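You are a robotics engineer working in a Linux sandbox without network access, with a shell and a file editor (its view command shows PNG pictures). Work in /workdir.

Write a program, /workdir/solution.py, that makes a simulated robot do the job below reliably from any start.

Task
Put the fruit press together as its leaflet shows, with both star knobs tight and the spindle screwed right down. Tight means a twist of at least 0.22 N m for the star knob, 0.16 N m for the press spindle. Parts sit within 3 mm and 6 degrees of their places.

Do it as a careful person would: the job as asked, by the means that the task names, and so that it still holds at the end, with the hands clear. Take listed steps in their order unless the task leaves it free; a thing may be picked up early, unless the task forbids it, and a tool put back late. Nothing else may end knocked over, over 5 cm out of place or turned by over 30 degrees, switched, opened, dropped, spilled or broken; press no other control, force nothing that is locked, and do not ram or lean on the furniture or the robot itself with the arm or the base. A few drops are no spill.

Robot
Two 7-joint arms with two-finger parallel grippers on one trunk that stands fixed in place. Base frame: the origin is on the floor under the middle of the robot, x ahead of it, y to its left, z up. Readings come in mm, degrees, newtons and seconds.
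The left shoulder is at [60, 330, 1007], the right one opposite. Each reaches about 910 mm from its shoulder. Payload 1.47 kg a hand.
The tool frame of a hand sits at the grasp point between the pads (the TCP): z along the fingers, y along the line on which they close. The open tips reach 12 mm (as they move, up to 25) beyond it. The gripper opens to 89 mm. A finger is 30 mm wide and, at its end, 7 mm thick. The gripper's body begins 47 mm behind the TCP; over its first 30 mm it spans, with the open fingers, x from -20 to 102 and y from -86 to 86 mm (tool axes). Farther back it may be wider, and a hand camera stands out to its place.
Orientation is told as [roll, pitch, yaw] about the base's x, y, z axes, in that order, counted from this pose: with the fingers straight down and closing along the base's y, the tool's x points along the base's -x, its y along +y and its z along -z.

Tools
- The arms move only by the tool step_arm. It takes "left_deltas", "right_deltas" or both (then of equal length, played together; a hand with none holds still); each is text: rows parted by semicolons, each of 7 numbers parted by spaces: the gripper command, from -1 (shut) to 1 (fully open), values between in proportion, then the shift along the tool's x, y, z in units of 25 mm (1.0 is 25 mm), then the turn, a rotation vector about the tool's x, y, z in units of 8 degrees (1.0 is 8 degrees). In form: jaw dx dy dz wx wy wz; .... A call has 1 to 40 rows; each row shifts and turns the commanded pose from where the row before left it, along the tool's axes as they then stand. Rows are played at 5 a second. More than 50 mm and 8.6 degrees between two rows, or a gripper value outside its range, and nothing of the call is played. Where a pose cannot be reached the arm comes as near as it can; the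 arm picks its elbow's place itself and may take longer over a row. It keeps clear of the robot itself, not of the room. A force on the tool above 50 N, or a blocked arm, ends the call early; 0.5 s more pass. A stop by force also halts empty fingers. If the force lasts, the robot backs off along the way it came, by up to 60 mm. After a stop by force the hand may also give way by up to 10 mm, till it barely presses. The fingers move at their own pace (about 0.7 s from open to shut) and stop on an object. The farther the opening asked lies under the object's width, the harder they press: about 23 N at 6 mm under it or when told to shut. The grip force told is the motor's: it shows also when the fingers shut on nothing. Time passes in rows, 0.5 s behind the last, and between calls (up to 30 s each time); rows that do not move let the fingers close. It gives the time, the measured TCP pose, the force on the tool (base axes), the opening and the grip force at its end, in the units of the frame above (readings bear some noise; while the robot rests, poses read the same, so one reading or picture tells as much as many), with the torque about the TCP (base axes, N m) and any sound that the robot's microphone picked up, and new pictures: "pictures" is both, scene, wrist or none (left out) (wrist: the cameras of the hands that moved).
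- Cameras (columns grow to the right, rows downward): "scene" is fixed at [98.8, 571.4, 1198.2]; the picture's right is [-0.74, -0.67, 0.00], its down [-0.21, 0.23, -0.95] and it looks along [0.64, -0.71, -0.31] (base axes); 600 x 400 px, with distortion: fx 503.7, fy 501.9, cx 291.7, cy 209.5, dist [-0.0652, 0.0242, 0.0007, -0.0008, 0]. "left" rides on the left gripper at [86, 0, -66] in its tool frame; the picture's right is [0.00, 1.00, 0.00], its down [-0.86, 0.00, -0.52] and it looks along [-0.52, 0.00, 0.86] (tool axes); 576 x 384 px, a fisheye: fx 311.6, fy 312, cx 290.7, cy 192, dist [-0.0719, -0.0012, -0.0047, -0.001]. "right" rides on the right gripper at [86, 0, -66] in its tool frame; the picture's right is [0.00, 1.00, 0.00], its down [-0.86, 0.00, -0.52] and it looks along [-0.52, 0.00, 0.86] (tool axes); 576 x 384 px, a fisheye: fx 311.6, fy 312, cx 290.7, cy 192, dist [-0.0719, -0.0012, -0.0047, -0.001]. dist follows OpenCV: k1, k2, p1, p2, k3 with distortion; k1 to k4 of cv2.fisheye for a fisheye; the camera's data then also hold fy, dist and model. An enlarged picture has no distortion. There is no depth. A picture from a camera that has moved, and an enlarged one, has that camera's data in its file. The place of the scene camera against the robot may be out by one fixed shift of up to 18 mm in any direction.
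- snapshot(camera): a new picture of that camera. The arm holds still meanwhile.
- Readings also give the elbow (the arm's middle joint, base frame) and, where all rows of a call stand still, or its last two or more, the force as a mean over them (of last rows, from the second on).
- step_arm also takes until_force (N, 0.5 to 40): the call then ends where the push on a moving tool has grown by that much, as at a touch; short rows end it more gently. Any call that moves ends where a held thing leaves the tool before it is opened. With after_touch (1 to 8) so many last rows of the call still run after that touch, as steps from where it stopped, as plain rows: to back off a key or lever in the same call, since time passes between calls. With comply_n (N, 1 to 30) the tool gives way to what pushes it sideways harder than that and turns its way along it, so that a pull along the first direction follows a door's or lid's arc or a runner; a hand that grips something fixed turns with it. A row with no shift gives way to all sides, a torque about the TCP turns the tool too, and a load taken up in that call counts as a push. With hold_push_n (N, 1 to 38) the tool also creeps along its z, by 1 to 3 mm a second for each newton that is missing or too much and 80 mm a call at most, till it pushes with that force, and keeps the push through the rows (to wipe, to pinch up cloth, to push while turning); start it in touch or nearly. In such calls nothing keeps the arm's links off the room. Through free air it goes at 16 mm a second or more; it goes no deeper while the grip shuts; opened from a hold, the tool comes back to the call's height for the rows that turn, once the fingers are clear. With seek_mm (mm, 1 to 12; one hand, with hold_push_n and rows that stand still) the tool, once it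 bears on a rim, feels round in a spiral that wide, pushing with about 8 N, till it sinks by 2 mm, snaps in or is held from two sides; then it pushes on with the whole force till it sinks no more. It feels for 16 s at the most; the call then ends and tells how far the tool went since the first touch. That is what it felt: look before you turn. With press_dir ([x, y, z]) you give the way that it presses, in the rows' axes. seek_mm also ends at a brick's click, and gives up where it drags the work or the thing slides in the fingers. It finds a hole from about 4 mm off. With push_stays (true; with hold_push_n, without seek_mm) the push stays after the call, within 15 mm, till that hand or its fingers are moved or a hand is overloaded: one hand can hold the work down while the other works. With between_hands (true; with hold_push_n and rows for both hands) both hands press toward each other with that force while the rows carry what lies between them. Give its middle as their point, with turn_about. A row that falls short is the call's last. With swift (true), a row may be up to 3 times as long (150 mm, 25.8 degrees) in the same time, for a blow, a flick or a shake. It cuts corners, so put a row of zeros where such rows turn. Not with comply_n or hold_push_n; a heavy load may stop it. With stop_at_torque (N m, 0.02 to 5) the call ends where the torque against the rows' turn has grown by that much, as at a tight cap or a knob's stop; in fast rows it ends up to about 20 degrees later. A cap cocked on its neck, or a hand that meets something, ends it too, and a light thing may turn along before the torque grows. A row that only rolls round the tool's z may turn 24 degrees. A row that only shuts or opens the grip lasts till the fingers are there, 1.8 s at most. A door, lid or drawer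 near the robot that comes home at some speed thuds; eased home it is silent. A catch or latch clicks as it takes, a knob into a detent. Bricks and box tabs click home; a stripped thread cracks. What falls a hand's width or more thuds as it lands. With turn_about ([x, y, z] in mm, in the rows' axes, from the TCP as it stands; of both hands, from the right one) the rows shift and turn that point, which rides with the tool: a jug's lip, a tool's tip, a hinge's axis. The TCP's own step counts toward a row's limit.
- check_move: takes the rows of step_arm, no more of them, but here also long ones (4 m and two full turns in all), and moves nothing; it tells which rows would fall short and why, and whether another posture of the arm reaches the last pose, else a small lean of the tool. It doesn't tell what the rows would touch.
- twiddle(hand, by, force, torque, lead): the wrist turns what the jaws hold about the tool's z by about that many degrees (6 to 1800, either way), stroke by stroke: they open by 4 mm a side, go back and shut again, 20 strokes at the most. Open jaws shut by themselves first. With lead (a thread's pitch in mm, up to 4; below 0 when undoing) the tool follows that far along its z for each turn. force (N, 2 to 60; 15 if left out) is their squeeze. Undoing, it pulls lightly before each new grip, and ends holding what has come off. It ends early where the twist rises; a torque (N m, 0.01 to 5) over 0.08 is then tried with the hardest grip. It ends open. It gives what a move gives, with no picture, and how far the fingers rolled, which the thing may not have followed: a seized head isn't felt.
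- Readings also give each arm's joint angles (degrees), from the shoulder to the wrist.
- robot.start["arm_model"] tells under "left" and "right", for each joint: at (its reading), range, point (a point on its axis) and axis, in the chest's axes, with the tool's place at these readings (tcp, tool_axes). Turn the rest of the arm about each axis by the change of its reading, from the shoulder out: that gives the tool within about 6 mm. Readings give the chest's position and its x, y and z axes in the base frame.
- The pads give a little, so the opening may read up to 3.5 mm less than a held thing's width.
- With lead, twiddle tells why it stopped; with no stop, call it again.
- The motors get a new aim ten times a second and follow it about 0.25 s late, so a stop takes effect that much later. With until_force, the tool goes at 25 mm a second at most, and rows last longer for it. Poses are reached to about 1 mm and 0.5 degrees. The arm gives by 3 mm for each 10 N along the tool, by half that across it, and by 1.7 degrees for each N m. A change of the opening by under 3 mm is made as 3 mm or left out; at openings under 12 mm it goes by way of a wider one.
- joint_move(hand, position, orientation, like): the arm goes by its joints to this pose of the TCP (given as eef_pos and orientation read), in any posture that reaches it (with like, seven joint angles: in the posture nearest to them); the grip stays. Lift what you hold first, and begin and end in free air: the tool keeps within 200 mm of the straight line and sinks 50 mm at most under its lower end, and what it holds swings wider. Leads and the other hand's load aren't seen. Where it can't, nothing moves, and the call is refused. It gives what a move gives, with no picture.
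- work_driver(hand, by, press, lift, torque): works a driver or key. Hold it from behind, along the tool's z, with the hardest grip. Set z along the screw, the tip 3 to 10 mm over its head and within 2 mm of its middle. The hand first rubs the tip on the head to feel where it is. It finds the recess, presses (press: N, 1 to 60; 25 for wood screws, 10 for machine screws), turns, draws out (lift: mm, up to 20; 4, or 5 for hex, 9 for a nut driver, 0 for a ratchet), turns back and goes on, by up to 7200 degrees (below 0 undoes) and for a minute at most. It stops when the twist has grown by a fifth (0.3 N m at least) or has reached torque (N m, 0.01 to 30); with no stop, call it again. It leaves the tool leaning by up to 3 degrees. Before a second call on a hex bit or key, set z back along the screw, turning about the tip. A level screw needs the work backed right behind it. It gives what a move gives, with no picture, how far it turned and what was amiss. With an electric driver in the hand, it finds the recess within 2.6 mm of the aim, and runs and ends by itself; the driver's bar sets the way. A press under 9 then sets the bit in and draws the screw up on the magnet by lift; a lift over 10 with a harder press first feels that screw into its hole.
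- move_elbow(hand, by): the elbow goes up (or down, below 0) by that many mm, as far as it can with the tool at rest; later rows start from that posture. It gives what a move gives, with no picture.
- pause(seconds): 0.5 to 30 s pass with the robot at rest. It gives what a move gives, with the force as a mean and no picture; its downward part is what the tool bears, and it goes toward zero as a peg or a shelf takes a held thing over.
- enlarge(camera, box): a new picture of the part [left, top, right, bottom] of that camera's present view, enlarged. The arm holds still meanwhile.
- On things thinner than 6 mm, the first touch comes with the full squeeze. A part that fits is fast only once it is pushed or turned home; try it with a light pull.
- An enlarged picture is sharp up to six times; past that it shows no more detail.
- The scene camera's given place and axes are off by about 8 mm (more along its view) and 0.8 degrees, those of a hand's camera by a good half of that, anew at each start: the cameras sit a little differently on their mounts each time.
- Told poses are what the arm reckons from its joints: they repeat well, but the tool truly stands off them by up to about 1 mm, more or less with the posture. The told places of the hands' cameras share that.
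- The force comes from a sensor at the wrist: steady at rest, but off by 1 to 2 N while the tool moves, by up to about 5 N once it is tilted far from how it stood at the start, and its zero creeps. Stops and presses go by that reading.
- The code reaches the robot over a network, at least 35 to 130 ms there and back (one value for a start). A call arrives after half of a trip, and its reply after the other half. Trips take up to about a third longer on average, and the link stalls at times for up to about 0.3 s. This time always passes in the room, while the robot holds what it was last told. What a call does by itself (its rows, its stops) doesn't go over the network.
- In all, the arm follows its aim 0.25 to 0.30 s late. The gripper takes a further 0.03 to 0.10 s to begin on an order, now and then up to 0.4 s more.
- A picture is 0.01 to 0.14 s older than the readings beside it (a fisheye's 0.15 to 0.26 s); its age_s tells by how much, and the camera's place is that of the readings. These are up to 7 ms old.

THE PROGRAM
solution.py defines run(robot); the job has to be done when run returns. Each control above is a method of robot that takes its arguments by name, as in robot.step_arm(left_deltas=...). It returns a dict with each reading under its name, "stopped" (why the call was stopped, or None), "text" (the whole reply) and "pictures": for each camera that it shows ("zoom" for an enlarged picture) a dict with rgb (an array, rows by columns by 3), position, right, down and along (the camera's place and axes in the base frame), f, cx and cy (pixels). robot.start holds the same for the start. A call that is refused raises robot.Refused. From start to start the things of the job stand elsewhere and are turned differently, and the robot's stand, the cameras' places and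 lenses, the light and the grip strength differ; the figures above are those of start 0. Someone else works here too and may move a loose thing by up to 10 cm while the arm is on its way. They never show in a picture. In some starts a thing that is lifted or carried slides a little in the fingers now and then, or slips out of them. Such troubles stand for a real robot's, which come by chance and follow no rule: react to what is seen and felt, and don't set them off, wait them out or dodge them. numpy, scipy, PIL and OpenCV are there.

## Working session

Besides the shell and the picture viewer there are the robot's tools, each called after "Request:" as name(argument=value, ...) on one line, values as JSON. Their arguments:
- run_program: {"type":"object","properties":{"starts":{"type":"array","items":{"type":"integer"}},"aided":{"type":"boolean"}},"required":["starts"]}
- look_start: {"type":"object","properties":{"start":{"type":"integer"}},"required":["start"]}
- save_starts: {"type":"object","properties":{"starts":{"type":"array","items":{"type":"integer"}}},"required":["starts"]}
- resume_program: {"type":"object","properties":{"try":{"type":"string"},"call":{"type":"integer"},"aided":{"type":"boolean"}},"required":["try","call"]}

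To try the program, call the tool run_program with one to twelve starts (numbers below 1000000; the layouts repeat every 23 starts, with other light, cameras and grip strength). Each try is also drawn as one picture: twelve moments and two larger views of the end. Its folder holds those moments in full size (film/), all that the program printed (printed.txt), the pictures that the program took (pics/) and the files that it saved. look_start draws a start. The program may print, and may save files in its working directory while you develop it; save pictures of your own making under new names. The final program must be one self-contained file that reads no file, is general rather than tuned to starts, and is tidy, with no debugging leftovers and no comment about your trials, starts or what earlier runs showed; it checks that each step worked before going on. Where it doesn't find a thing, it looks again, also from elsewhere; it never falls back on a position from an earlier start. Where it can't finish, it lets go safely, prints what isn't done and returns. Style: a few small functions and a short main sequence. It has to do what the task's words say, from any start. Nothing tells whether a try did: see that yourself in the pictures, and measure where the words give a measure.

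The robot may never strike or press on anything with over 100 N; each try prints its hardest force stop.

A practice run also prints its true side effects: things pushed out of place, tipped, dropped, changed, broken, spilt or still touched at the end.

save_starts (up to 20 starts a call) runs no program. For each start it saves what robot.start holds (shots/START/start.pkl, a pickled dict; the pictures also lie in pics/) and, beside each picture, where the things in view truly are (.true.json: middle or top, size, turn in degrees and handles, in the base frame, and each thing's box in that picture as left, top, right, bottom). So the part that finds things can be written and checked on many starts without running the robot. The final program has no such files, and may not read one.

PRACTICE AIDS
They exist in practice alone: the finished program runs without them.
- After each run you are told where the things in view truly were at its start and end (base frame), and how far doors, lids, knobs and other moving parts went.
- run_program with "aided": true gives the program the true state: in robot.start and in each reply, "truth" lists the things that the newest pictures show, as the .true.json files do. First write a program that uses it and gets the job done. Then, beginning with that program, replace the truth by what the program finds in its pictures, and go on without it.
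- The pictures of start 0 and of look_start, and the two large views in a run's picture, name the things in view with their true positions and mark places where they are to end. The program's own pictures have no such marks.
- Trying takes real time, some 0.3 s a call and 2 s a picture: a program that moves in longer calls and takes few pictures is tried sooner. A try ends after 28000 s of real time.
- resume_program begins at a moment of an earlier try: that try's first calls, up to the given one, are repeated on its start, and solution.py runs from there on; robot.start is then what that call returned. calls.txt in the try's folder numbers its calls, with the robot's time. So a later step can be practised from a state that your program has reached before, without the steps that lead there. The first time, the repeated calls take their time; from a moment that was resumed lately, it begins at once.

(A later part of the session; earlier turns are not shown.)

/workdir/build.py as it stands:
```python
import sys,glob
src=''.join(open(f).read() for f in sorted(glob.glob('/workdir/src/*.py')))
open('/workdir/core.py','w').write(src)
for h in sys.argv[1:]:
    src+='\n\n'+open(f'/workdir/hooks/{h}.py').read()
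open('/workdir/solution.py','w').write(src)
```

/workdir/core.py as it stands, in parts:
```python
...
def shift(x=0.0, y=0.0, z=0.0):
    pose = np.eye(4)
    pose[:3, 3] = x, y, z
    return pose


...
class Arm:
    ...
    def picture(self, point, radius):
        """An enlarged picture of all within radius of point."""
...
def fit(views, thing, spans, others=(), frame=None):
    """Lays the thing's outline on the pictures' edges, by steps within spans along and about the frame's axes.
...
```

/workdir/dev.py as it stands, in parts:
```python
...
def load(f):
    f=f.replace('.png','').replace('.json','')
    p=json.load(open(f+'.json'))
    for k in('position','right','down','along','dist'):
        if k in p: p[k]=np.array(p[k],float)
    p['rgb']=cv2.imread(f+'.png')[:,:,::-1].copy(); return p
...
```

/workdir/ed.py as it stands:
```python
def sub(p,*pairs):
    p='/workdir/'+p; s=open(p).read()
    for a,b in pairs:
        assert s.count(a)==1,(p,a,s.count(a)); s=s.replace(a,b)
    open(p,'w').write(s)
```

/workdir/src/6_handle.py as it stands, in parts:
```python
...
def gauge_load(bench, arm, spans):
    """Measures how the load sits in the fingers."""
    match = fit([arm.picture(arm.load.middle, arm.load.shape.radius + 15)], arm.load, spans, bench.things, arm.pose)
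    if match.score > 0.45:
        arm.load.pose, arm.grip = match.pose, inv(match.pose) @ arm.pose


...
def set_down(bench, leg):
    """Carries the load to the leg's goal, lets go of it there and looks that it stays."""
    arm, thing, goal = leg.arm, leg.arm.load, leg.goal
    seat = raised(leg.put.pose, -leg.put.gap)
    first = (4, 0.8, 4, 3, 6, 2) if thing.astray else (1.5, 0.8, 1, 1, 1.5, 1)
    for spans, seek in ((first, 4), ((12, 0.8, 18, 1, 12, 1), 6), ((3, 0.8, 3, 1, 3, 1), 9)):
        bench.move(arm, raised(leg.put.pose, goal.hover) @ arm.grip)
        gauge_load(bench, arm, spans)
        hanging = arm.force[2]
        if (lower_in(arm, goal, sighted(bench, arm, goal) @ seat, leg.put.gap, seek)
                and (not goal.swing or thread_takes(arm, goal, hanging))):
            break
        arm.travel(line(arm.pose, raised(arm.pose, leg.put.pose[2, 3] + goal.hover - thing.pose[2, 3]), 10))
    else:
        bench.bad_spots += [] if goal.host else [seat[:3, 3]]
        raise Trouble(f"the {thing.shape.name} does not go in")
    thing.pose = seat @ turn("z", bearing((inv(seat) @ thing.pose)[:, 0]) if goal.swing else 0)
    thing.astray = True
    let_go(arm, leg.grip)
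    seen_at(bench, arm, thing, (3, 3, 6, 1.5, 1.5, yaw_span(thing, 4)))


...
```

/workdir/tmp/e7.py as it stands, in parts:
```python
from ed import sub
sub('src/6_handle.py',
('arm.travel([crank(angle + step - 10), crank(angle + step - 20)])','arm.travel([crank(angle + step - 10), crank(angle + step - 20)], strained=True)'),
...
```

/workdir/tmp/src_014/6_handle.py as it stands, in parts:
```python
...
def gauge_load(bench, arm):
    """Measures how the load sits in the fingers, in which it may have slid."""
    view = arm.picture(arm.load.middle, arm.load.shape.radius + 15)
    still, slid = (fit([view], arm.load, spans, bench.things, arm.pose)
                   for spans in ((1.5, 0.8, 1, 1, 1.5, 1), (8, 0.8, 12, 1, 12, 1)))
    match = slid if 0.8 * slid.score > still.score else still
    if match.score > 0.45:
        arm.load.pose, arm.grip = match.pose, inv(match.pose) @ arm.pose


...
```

```bash
cd /workdir; export OMP_NUM_THREADS=1 OPENBLAS_NUM_THREADS=1; cat > tmp/e8.py <<'EOF'
from ed import sub
sub('src/6_handle.py',
 ('''    match = fit([arm.picture(arm.load.middle, arm.load.shape.radius + 15)], arm.load, spans, bench.things, arm.pose)
''','''    view = arm.picture(arm.load.middle, arm.load.shape.radius + 15)
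    match = fit([view], arm.load, spans, bench.things, arm.pose @ shift(z=18))
'''),
 ('((12, 0.8, 18, 1, 12, 1), 6)','((8, 0.8, 16, 1, 16, 1), 6)'))
EOF
cat ed.py; PYTHONPATH=. python tmp/e8.py; cat t51.py | head -60; cat src/4_plan.py
```

```text
def sub(p,*pairs):
    p='/workdir/'+p; s=open(p).read()
    for a,b in pairs:
        assert s.count(a)==1,(p,a,s.count(a)); s=s.replace(a,b)
    open(p,'w').write(s)
from rv import *
import sys,re
for run in sorted(glob.glob('runs/02[12]_*'))[int(sys.argv[1])::2]:
    log=open(run+'/log.txt').read(); n=0
    for f in fits(run):
        if len(f['views'])==1 and abs(f['spans'][1]-.8)<.01:
            v=view_of(run,f['views'][0]); tool=v.hand.pose; sh=SHAPES[f['shape']]; th=Thing(sh,f['before']); O=things_of(f['others']); fr=tool@shift(z=18)
            a=fit([v],th,(1.5,.8,1,1,1.5,1),O,fr); b=fit([v],th,(8,.8,16,1,16,1),O,fr); b=fit([v],Thing(sh,b.pose),(2.5,.8,3,1,4,1),O,fr); n+=1
            d=moved(b.pose,sh.middle)-moved(a.pose,sh.middle); ang=angle_between(a.pose[:3,2],b.pose[:3,2])
            tr=re.search(r'\[%d\] +truth-fit (.*)'%v.call,log)
            if b.score>a.score+.07 or a.score<.5: print(run[5:],v.call,sh.name[-5:],'old %.2f a %.2f b %.2f'%(f['score'],a.score,b.score),d.round(1),'%.1f'%ang,'| old-a',(moved(f['after'],sh.middle)-moved(a.pose,sh.middle)).round(1),tr and tr.group(1)[:40],flush=True)


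# ---------------------------------------------------------------- planning clear of things

HOVER = 55
# A goal is a pose on a host, reached straight down from hover above it, the last part (entry) in a fit. The thing may
# be let go at one of the gaps above it; swing is the clockwise turn that starts its thread there.
Goal = namedtuple("Goal", "host pose hover entry gaps swing", defaults=(HOVER, 0, (0,), 0))
Stance = namedtuple("Stance", "cost pose thing gap", defaults=(0,))
Leg = namedtuple("Leg", "arm grip take put goal")
Shove = namedtuple("Shove", "arm tool stroke presses")
PADS = np.r_[np.tile((0, 0.5, 2, 3, 4), 2), np.full(6, 4), 58, 68, 60, 60, 60]


def box_gaps(boxes, points):
    """The distance from each box to the nearest of the points."""
    outside = np.maximum(np.maximum(boxes[:, :1] - points, points - boxes[:, 1:]), 0)
    return np.sqrt((outside ** 2).sum(axis=2).min(axis=1))


def lowest(poses, boxes, pads):
    """The level of the lowest of the padded boxes at each of the poses."""
    up = poses[..., 2, :3]
    return poses[..., 2, 3] + (up @ boxes.mean(axis=1).T - np.abs(up) @ (boxes[:, 1] - boxes[:, 0]).T / 2 - pads).min(axis=-1)


def way_out(tool, grip):
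    """The poses by which the open hand leaves a grip."""
    back = tool @ shift(z=-grip.lead)
    return [back, raised(back, HOVER)]


def stances_at(goal, shape, thing=None):
    """The poses in which a thing may be let go at a goal."""
    spins = [turn("z", angle) for angle in range(0, 360, 15)] if goal.host and shape in (KNOB, SPINDLE) else shape.spins
    return [Stance(gap / 4, raised(goal.pose, gap) @ spin, thing, gap) for gap in goal.gaps for spin in spins]


def cheapest_way(costs, fees):
    """The (hold, place) pairs of the takes and puts that lead most cheaply from place 0 to place 1."""
    onward = np.where(np.arange(costs.shape[1]) == 1, 0, np.inf)
    for _ in range(5):
        puts = costs + onward
        takes = costs + (fees + puts.min(axis=1))[:, None]
        onward[2:] = takes.min(axis=0)[2:]
    way, place = [], 0
    while place != 1 and np.isfinite(takes[:, place].min()):
        hold = takes[:, place].argmin()
        way += [(hold, place), (hold, puts[hold].argmin())]
        place = way[-1][1]
    return way


class Bench:
    """The two arms, and what is known of the table and the things on it."""

    def __init__(self, robot):
        self.arms = [Arm(robot, side) for side in ("right", "left")]
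        self.table, self.things, self.active = 740.0, [], None
        self.first_views, self.first_parts, self.bad_spots = [], [], []

    def all(self, shape, fitted=False):
        return [thing for thing in self.things if thing.shape is shape and thing.fitted == fitted]

    def nearest_arm(self, point):
        return min(self.arms, key=lambda arm: norm(point - arm.shoulder))

    def gap(self, pose, boxes, pads, skip, horizon=17):
        """The least distance, up to horizon, from the padded boxes at this pose to the table and the things."""
        pads, inverse = np.broadcast_to(pads, len(boxes)), inv(pose)
        least = min(horizon, lowest(pose, boxes, pads) - self.table)
        for thing in self.things:
            near = box_gaps(boxes, moved(inverse, [thing.middle])) - pads < thing.shape.radius + least
            if thing is not skip and least > 0 and near.any():
                points, reach = moved(inverse @ thing.pose, thing.shape.points), (pads[near] + least)[:, None]
                points = points[((points > (boxes[near, 0] - reach).min(axis=0))
                                 & (points < (boxes[near, 1] + reach).max(axis=0))).all(axis=1)]
                if len(points):
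                    least = min(least, (box_gaps(boxes[near], points) - pads[near]).min())
        return least

    def could_rest(self, thing, play):
        """Whether a thing could lie so: within play of something that bears it, and hardly inside anything."""
        points = thing.middle + 0.85 * (thing.points[::5] - thing.middle)
        near = [other for other in self.things if norm(other.middle - thing.middle) < other.shape.radius + thing.shape.radius]
        inside = np.any([points[:, 2] < self.table, *(other.contains(points) for other in near)], axis=0)
        return inside.mean() < play / 30 and self.gap(thing.pose, thing.shape.boxes, 0, None) < play

    def clearance(self, arm, tool, opening, skip=None):
        """How far the hand, the wrist and the forearm keep from everything."""
        wrist = arm.wrist(tool)[0]
        links = moved(inv(tool), arm.shoulder + wrist * (1 - np.array([[0], [80], [160], [240]]) / norm(wrist)))
        balls = np.vstack([(0, 0, -246), links])[:, None].repeat(2, axis=1)
        return self.gap(tool, np.vstack([hand_boxes(round(opening)), balls]), PADS, skip)

    def is_clear(self, arm, poses, opening, load, grip, slack):
        """Whether the hand and its load keep 9 mm, less the slack, from everything at all these poses."""
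        return all(self.clearance(arm, pose, opening, load) > 9 - slack
                   and (not load or self.gap(pose @ inv(grip), load.shape.boxes, 0, load) > 9 - max(slack, 0))
                   for pose in poses[::-3] + poses[-2::-3] + poses[-3::-3])

    def route(self, arm, start, end, opening, load=None, grip=None, slack=0):
        """The corners of a short clear way that rises straight from start and sinks straight to end, or None.

        A load keeps away from the table's edge and from over the basket, where it would be lost if it fell.
        """
        def column(pose):
            rise = (raised(pose, height) for height in (0, 20, 45, 70, 95, 125, 160, 200, 250))
            return [next(rise), *itertools.takewhile(lambda above: np.isfinite(arm.strain(above, slack)), rise)]

        def length(a, b):
            step, places = step_between(a, b), np.linspace(a[:2, 3], b[:2, 3], 9)
            risk = max(600 - b[0, 3], 0) + 400 * (cdist(places, baskets) < 100).sum() / 9 if load else 0
            return max(norm(step[:3]), 5 * norm(step[3:])) + (40 + 2 * risk) * (norm(step) > 1)

        baskets = np.reshape([base.middle[:2] for base in self.all(BASE)], (-1, 2))
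        first, last, halfway = column(start), column(end), start @ nudge(step_between(start, end) / 2)
        vias = [shift(min(600 - pose[0, 3], -50)) @ pose for pose in (start, end)]
        between = (vias[0][:3, 3] + vias[1][:3, 3]) / 2
        vias.append(shift(*between) @ pointing(bearing(between - arm.shoulder), 25))
        vias += [shift(x - halfway[0, 3]) @ halfway for x in (610, 660, 770) if load]
        corners = first + [raised(pose, self.table + z - pose[2, 3]) for pose in vias for z in (200, 270, 330)] + last
        left = [norm(corner[:3, 3] - end[:3, 3]) for corner in corners]
        queue, reached = [(length(start, pose) + left[i], [i]) for i, pose in enumerate(first)], set()
        while queue:
            queue.sort(reverse=True)
            total, way = queue.pop()
            if way[-1] in reached:
                continue
            a, b = corners[way[-2:][0]], corners[way[-1]]
            poses = line(a, b, 14, 6)
            if np.isfinite(arm.strain(np.array(poses), slack)).all() and self.is_clear(arm, [a] + poses, opening, load, grip, slack):
                if way[-1] >= len(corners) - len(last):
                    return [start, *(corners[i] for i in way), end]
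                reached.add(way[-1])
                queue += [(total - left[way[-1]] + length(b, corners[i]) + left[i], way + [i])
                          for i in range(len(first), len(corners)) if i not in reached]
        return None

    def lowered(self, arm, poses):
        """The way through the poses, sunk until the load is carried just clear of what stands below."""
        def is_free(pose):
            return (np.isfinite(arm.strain(pose)) and self.clearance(arm, pose, arm.width, arm.load) > 16
                    and self.gap(pose @ inv(arm.grip), arm.load.shape.boxes, 0, arm.load) > 16)

        places = np.array(poses)[:, :3, 3]
        drops = [0, *(next(drop for drop in range(0, 400, 12) if not is_free(raised(pose, -12 - drop))) for pose in poses[1:-1]), 0]
        apart = norm(places[:, None, :2] - places[:, :2], axis=2)
        levels = np.minimum((places[:, 2] - drops - 3 * np.maximum(apart - 18, 0)).max(axis=1), places[:, 2])
        way = [raised(pose, level - pose[2, 3]) for pose, level in zip(poses, levels)]
        return way[:1] + [pose for a, b, drop in zip(way, way[1:], places[1:, 2] - levels[1:])
                          if drop < 1 or norm(step_between(a, b)) > 1 for pose in line(a, b, 32, 8.5)]

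    def follow_route(self, arm, end):
        """Takes the arm to the tool pose end; a load is carried low and slowly."""
        trip = arm, arm.pose, end, max(arm.width, arm.opening), arm.load, arm.grip
        way = self.route(*trip, slack=-7) or self.route(*trip, slack=1) or self.route(*trip, slack=5)
        if not way:
            raise FellShort(f"no clear way for the {arm.side} arm")
        poses = way[:1]
        for a, b in zip(way, way[1:]):
            if norm(step_between(a, b)) > 1:
                poses += line(a, b, 22 if arm.load else 40) + [b]
        arm.travel((self.lowered(arm, poses) if arm.load else poses)[1:-1] or [end])

    def move(self, arm, end, opening=None):
        """Takes the arm and its load to the tool pose end, with the other arm out of the way."""
        if self.active not in (None, arm) or arm.is_contorted() and not arm.load:
            self.park(self.active or arm)
        self.active = arm
        arm.opening = arm.opening if opening is None else opening
        try:
            self.follow_route(arm, end)
        except FellShort:
            self.park(arm)
            self.active = arm
            self.follow_route(arm, end)

    def parking(self, arm):
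        return shift(620, np.sign(arm.shoulder[1]) * 540, self.table + 340) @ pointing(0, 25)

    def park(self, arm):
        """Takes the arm aside, and its joints back into their posture."""
        try:
            self.follow_route(arm, self.parking(arm))
        except FellShort:
            unrolled = arm.pose @ turn("z", np.clip(arm.joints[6], -125, 125) - arm.joints[6])
            arm.play(line(arm.pose, raised(unrolled, self.table + 360 - arm.pose[2, 3]), 20))
        if arm.pose[2, 3] > self.table + 280:
            arm.swing_to(self.parking(arm))
        self.active = None

    def freedom(self, spots, thing):
        """How far these spots on the table lie from all but the thing, and within the strip that the arms reach well."""
        taken = np.vstack([other.points[::5] for other in self.things if other is not thing] + self.bad_spots)
        x, y, _ = spots.T
        return np.min([KDTree(taken[:, :2]).query(spots[:, :2])[0], x - 450, 800 - x, 570 - abs(y)], axis=0)

    def stations(self, thing):
        """Goals at which a thing can be put down to be gripped anew: the freest spots of the table, or its stand."""
        shape = thing.shape
        goals = [Goal(stand, raised(stand.pose, 4), HOVER, PILOT) for stand in self.all(STAND) if shape is SPINDLE]
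        for y in range(-480, 481, 120):
            spots = grid(range(540, 741, 20), range(y - 50, y + 51, 20), [self.table])
            rooms = self.freedom(spots, thing)
            for rest in RESTS[shape]:
                if rooms.max() > norm(moved(rest, shape.points)[:, :2], axis=1).max() + 20:
                    goals += [Goal(None, shift(*spots[rooms.argmax()]) @ turn("z", angle) @ rest)
                              for angle in range(0, shape.period if is_upright(rest) else 360, 20)]
        return goals

    def efforts(self, grips, stances, goal):
        """How awkward it is for each arm and grip (rows) to hold a thing at each of a goal's stances.

        A thing is never put down with one finger under it.
        """
        poses, grips = np.array([stance.pose for stance in stances]), np.array([grip.pose for grip in grips])[:, None]
        tools = np.array([poses @ grips, shift(z=goal.hover) @ poses @ grips, poses @ turn("z", -goal.swing) @ grips])
        rolls = np.abs(tools[0, ..., 2, 1])
        costs = 4 * rolls + [stance.cost for stance in stances]
        costs[(lowest(tools[0], hand_boxes(24), 0) < self.table) | (rolls > 0.5) & (goal.pose is not None)] = np.inf
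        return np.vstack([costs + arm.strain(tools).max(axis=0) for arm in self.arms])

    def room(self, arm, grip, stance, swing):
        """How much room the hand has at a stance: open and shut, through the swing, and on its way in."""
        tools = [stance.pose @ turn("z", -angle) @ grip.pose for angle in np.arange(0, swing + 1, 20)]
        trials = [(tool, opening, stance.thing) for tool in tools for opening in (grip.opening, grip.width)]
        trials += [(raised(way_out(tools[0], grip)[0], height), grip.opening, None) for height in (0, 18, 36) if grip.lead]
        room = 15
        for trial in trials:
            room = min(room, self.clearance(arm, *trial)) if room > 1.5 else room
        return room

    def best_clear(self, arm, grip, stances, efforts, swing=0):
        """The best of the stances in which the hand has room; tight ones cost more."""
        best = Stance(np.inf, None, None)
        for i in itertools.takewhile(lambda i: efforts[i] < best.cost, np.argsort(efforts)):
            room = self.room(arm, grip, stances[i], swing)
            if room > 1.5 and efforts[i] + 4 / room < best.cost:
                best = stances[i]._replace(cost=efforts[i] + 4 / room)
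        return best

    def first_leg(self, things, goals, failures):
        """The first leg of the easiest way to bring one of the things to the first goal, by the others if need be, or None.

        Room is checked only for the ways that look best.
        """
        shape, only = things[0].shape, things[0] if len(things) == 1 else None
        places = [[Stance(norm(thing.middle - goals[0].pose[:3, 3]) / 50, thing.pose @ spin, thing) for thing in things for spin in shape.spins]]
        holds, goals = list(itertools.product(self.arms, GRIPS[shape])), [Goal(None, None), *goals]
        places += [stances_at(place, shape, only) for place in goals[1:]]
        efforts = [self.efforts(GRIPS[shape], stances, place) for stances, place in zip(places, goals)]
        costs, checked = np.column_stack([effort.min(axis=1) for effort in efforts]), {}
        costs[:, 2:] += 2.5
        costs[[grip.cost >= ROUGH for _, grip in holds], 1] = np.inf
        fees = [6 + grip.cost + (arm is not self.active)
                + sum(2 + 3 * (leg.grip is grip) for leg in failures if leg.arm is arm) for arm, grip in holds]
        while way := cheapest_way(costs, fees):
            if all(step in checked for step in way):
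                leg = Leg(*holds[way[0][0]], checked[way[0]], checked[way[1]], goals[way[1][1]])
                if self.route(leg.arm, raised(leg.take.pose @ leg.grip.pose, HOVER), raised(
                        leg.put.pose @ leg.grip.pose, leg.goal.hover), leg.grip.width, leg.take.thing, leg.grip.pose):
                    return leg
                costs[way[1]] = np.inf
            for hold, place in way:
                if (hold, place) not in checked:
                    checked[hold, place] = self.best_clear(*holds[hold], places[place], efforts[place][hold], goals[place].swing)
                    costs[hold, place] = checked[hold, place].cost
                    if np.isinf(costs[hold, place]):
                        break
        return None

    def plan(self, things, goal, failures):
        """The next leg that brings one of the things toward the goal, straight there or else by stations, or None."""
        return self.first_leg(things, [goal], failures) or self.first_leg(things, [goal, *self.stations(things[0])], failures)

    def clearing(self, thing, failures):
        """The leg that takes the nearest movable neighbour of a thing away, or None. Staves may leave their sockets."""
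        def apart(points):
            return KDTree(thing.points[:, :2]).query(points[:, :2])[0].min()

        movable = [other for other in self.things if other is not thing and other.shape in GRIPS and apart(other.points) < 65
                   and (not other.fitted or other.shape is thing.shape is STAVE)]
        legs = (self.first_leg([other], [goal], failures) for other in sorted(movable, key=lambda other: apart(other.points))
                for goal in sorted(self.stations(other), key=lambda goal: norm(step_between(other.pose, goal.pose) * (1, 1, 1, 9, 9, 1)))
                if apart(moved(goal.pose, other.shape.points[::9])) > 120)
        return next(filter(None, itertools.islice(legs, 200)), None)

    def shoves(self, thing):
        """Yields how far a thing can be shoved in all directions, where the fingertips touch down for it, and their stroke.

        It follows fully when they are behind it; at least by half when they press on it, as long as they stay on it.
        No stroke takes it near the table's front edge.
        """
        level = max(max(thing.points[:, 2].min(), self.table) + 3, thing.points[:, 2].max() - 20)
        points, core = thing.points[thing.points[:, 2] > level - 3], thing.shape.boxes + [[1.5], [-1.5]]
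        for way in circle(1, 0, 24):
            along, spare = (points - thing.middle) @ way, max(thing.middle[0] - 540, 0) / max(-way[0], 1e-3)
            rear = points[(along + 2 * norm(np.cross(points - thing.middle, way)[:, 2:], axis=1)).argmin()]
            top = points[(points[:, 2] - 0.4 * norm(points - rear - 6 * way, axis=1)).argmax()]
            for length in range(10, 301, 10):
                if way[0] < -0.01 and length > spare or self.gap(shift(*length * way + 2 * UP) @ thing.pose, core, 0, thing) <= 0:
                    break
                yield length * way, Shove(None, shift(*rear[:2] - 16 * way[:2], level), (length + 12) * way, False)
                if length < np.ptp(along) and (way[0] > -0.01 or 2 * length < spare):
                    yield 0.8 * length * way, Shove(None, shift(*top), 2 * length * way, True)

    def shoving(self, thing):
        """The shove that brings a thing best into the open, or None. Chance decides between those about as good."""
        def is_free(arm, tools, skip):
            return np.isfinite(arm.strain(np.array(tools))).all() and all(self.clearance(arm, tool, 0, skip) > 1.5 for tool in tools)

        moves, shoves = zip(*self.shoves(thing), (np.zeros(3), None))
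        rooms = np.minimum(self.freedom(np.vstack([thing.points[::19] + move for move in moves]), thing), 60)
        worths = rooms.reshape(len(moves), -1).mean(axis=1) - np.abs(norm(moves, axis=1) - 50) / 15 + np.random.normal(0, 1, len(moves))
        for shove in filter(None, [shoves[i] for i in np.argsort(-worths)]):
            for heading, lean, arm in itertools.product((0, -25, 25, -50, 50, -80, 80), (20, 8, 35, 50, 65), self.arms):
                spot = shove.tool[:3, 3]
                tool = grip_at(spot, bearing(spot - arm.shoulder) + heading, lean, 30 * cos(lean), 0, 0, 0).pose
                if (is_free(arm, line(raised(tool, HOVER + 15), tool, 15)[::-1], thing if shove.presses else None)
                        and is_free(arm, line(tool, shift(*shove.stroke) @ tool, 12)[::-1], thing)):
                    return shove._replace(arm=arm, tool=tool)
        return None

    def stowing(self, leg):
        """The leg that puts the load of an unfinished one down at the handiest station."""
        thing, grip = leg.take.thing, leg.grip._replace(pose=leg.arm.grip)
        puts = [(self.best_clear(leg.arm, grip, stances, self.efforts([grip], stances, goal)[self.arms.index(leg.arm)]), goal)
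                for goal in self.stations(thing) for stances in [stances_at(goal, thing.shape, thing)]]
        puts = [(put, goal) for put, goal in puts if put.pose is not None]
        if not puts:
            raise Trouble(f"no place to put the {thing.shape.name} down")
        return Leg(leg.arm, grip, leg.take, *min(puts, key=lambda pair: pair[0].cost + norm(step_between(thing.pose, pair[0].pose)[3:]) / 20))
```

```bash
cd /workdir; export OMP_NUM_THREADS=1 OPENBLAS_NUM_THREADS=1; cat tmp/cfg.json; python build.py spy full drop; time python smoke.py 3 0.03 2>&1 | tail -8; cp -r src tmp/src_023
```

```text
{}Trying again, as the stave slipped out of the fingers
smoke end: calls 477 robot time 978
real	0m49.810s
user	0m49.527s
sys	0m0.240s
```

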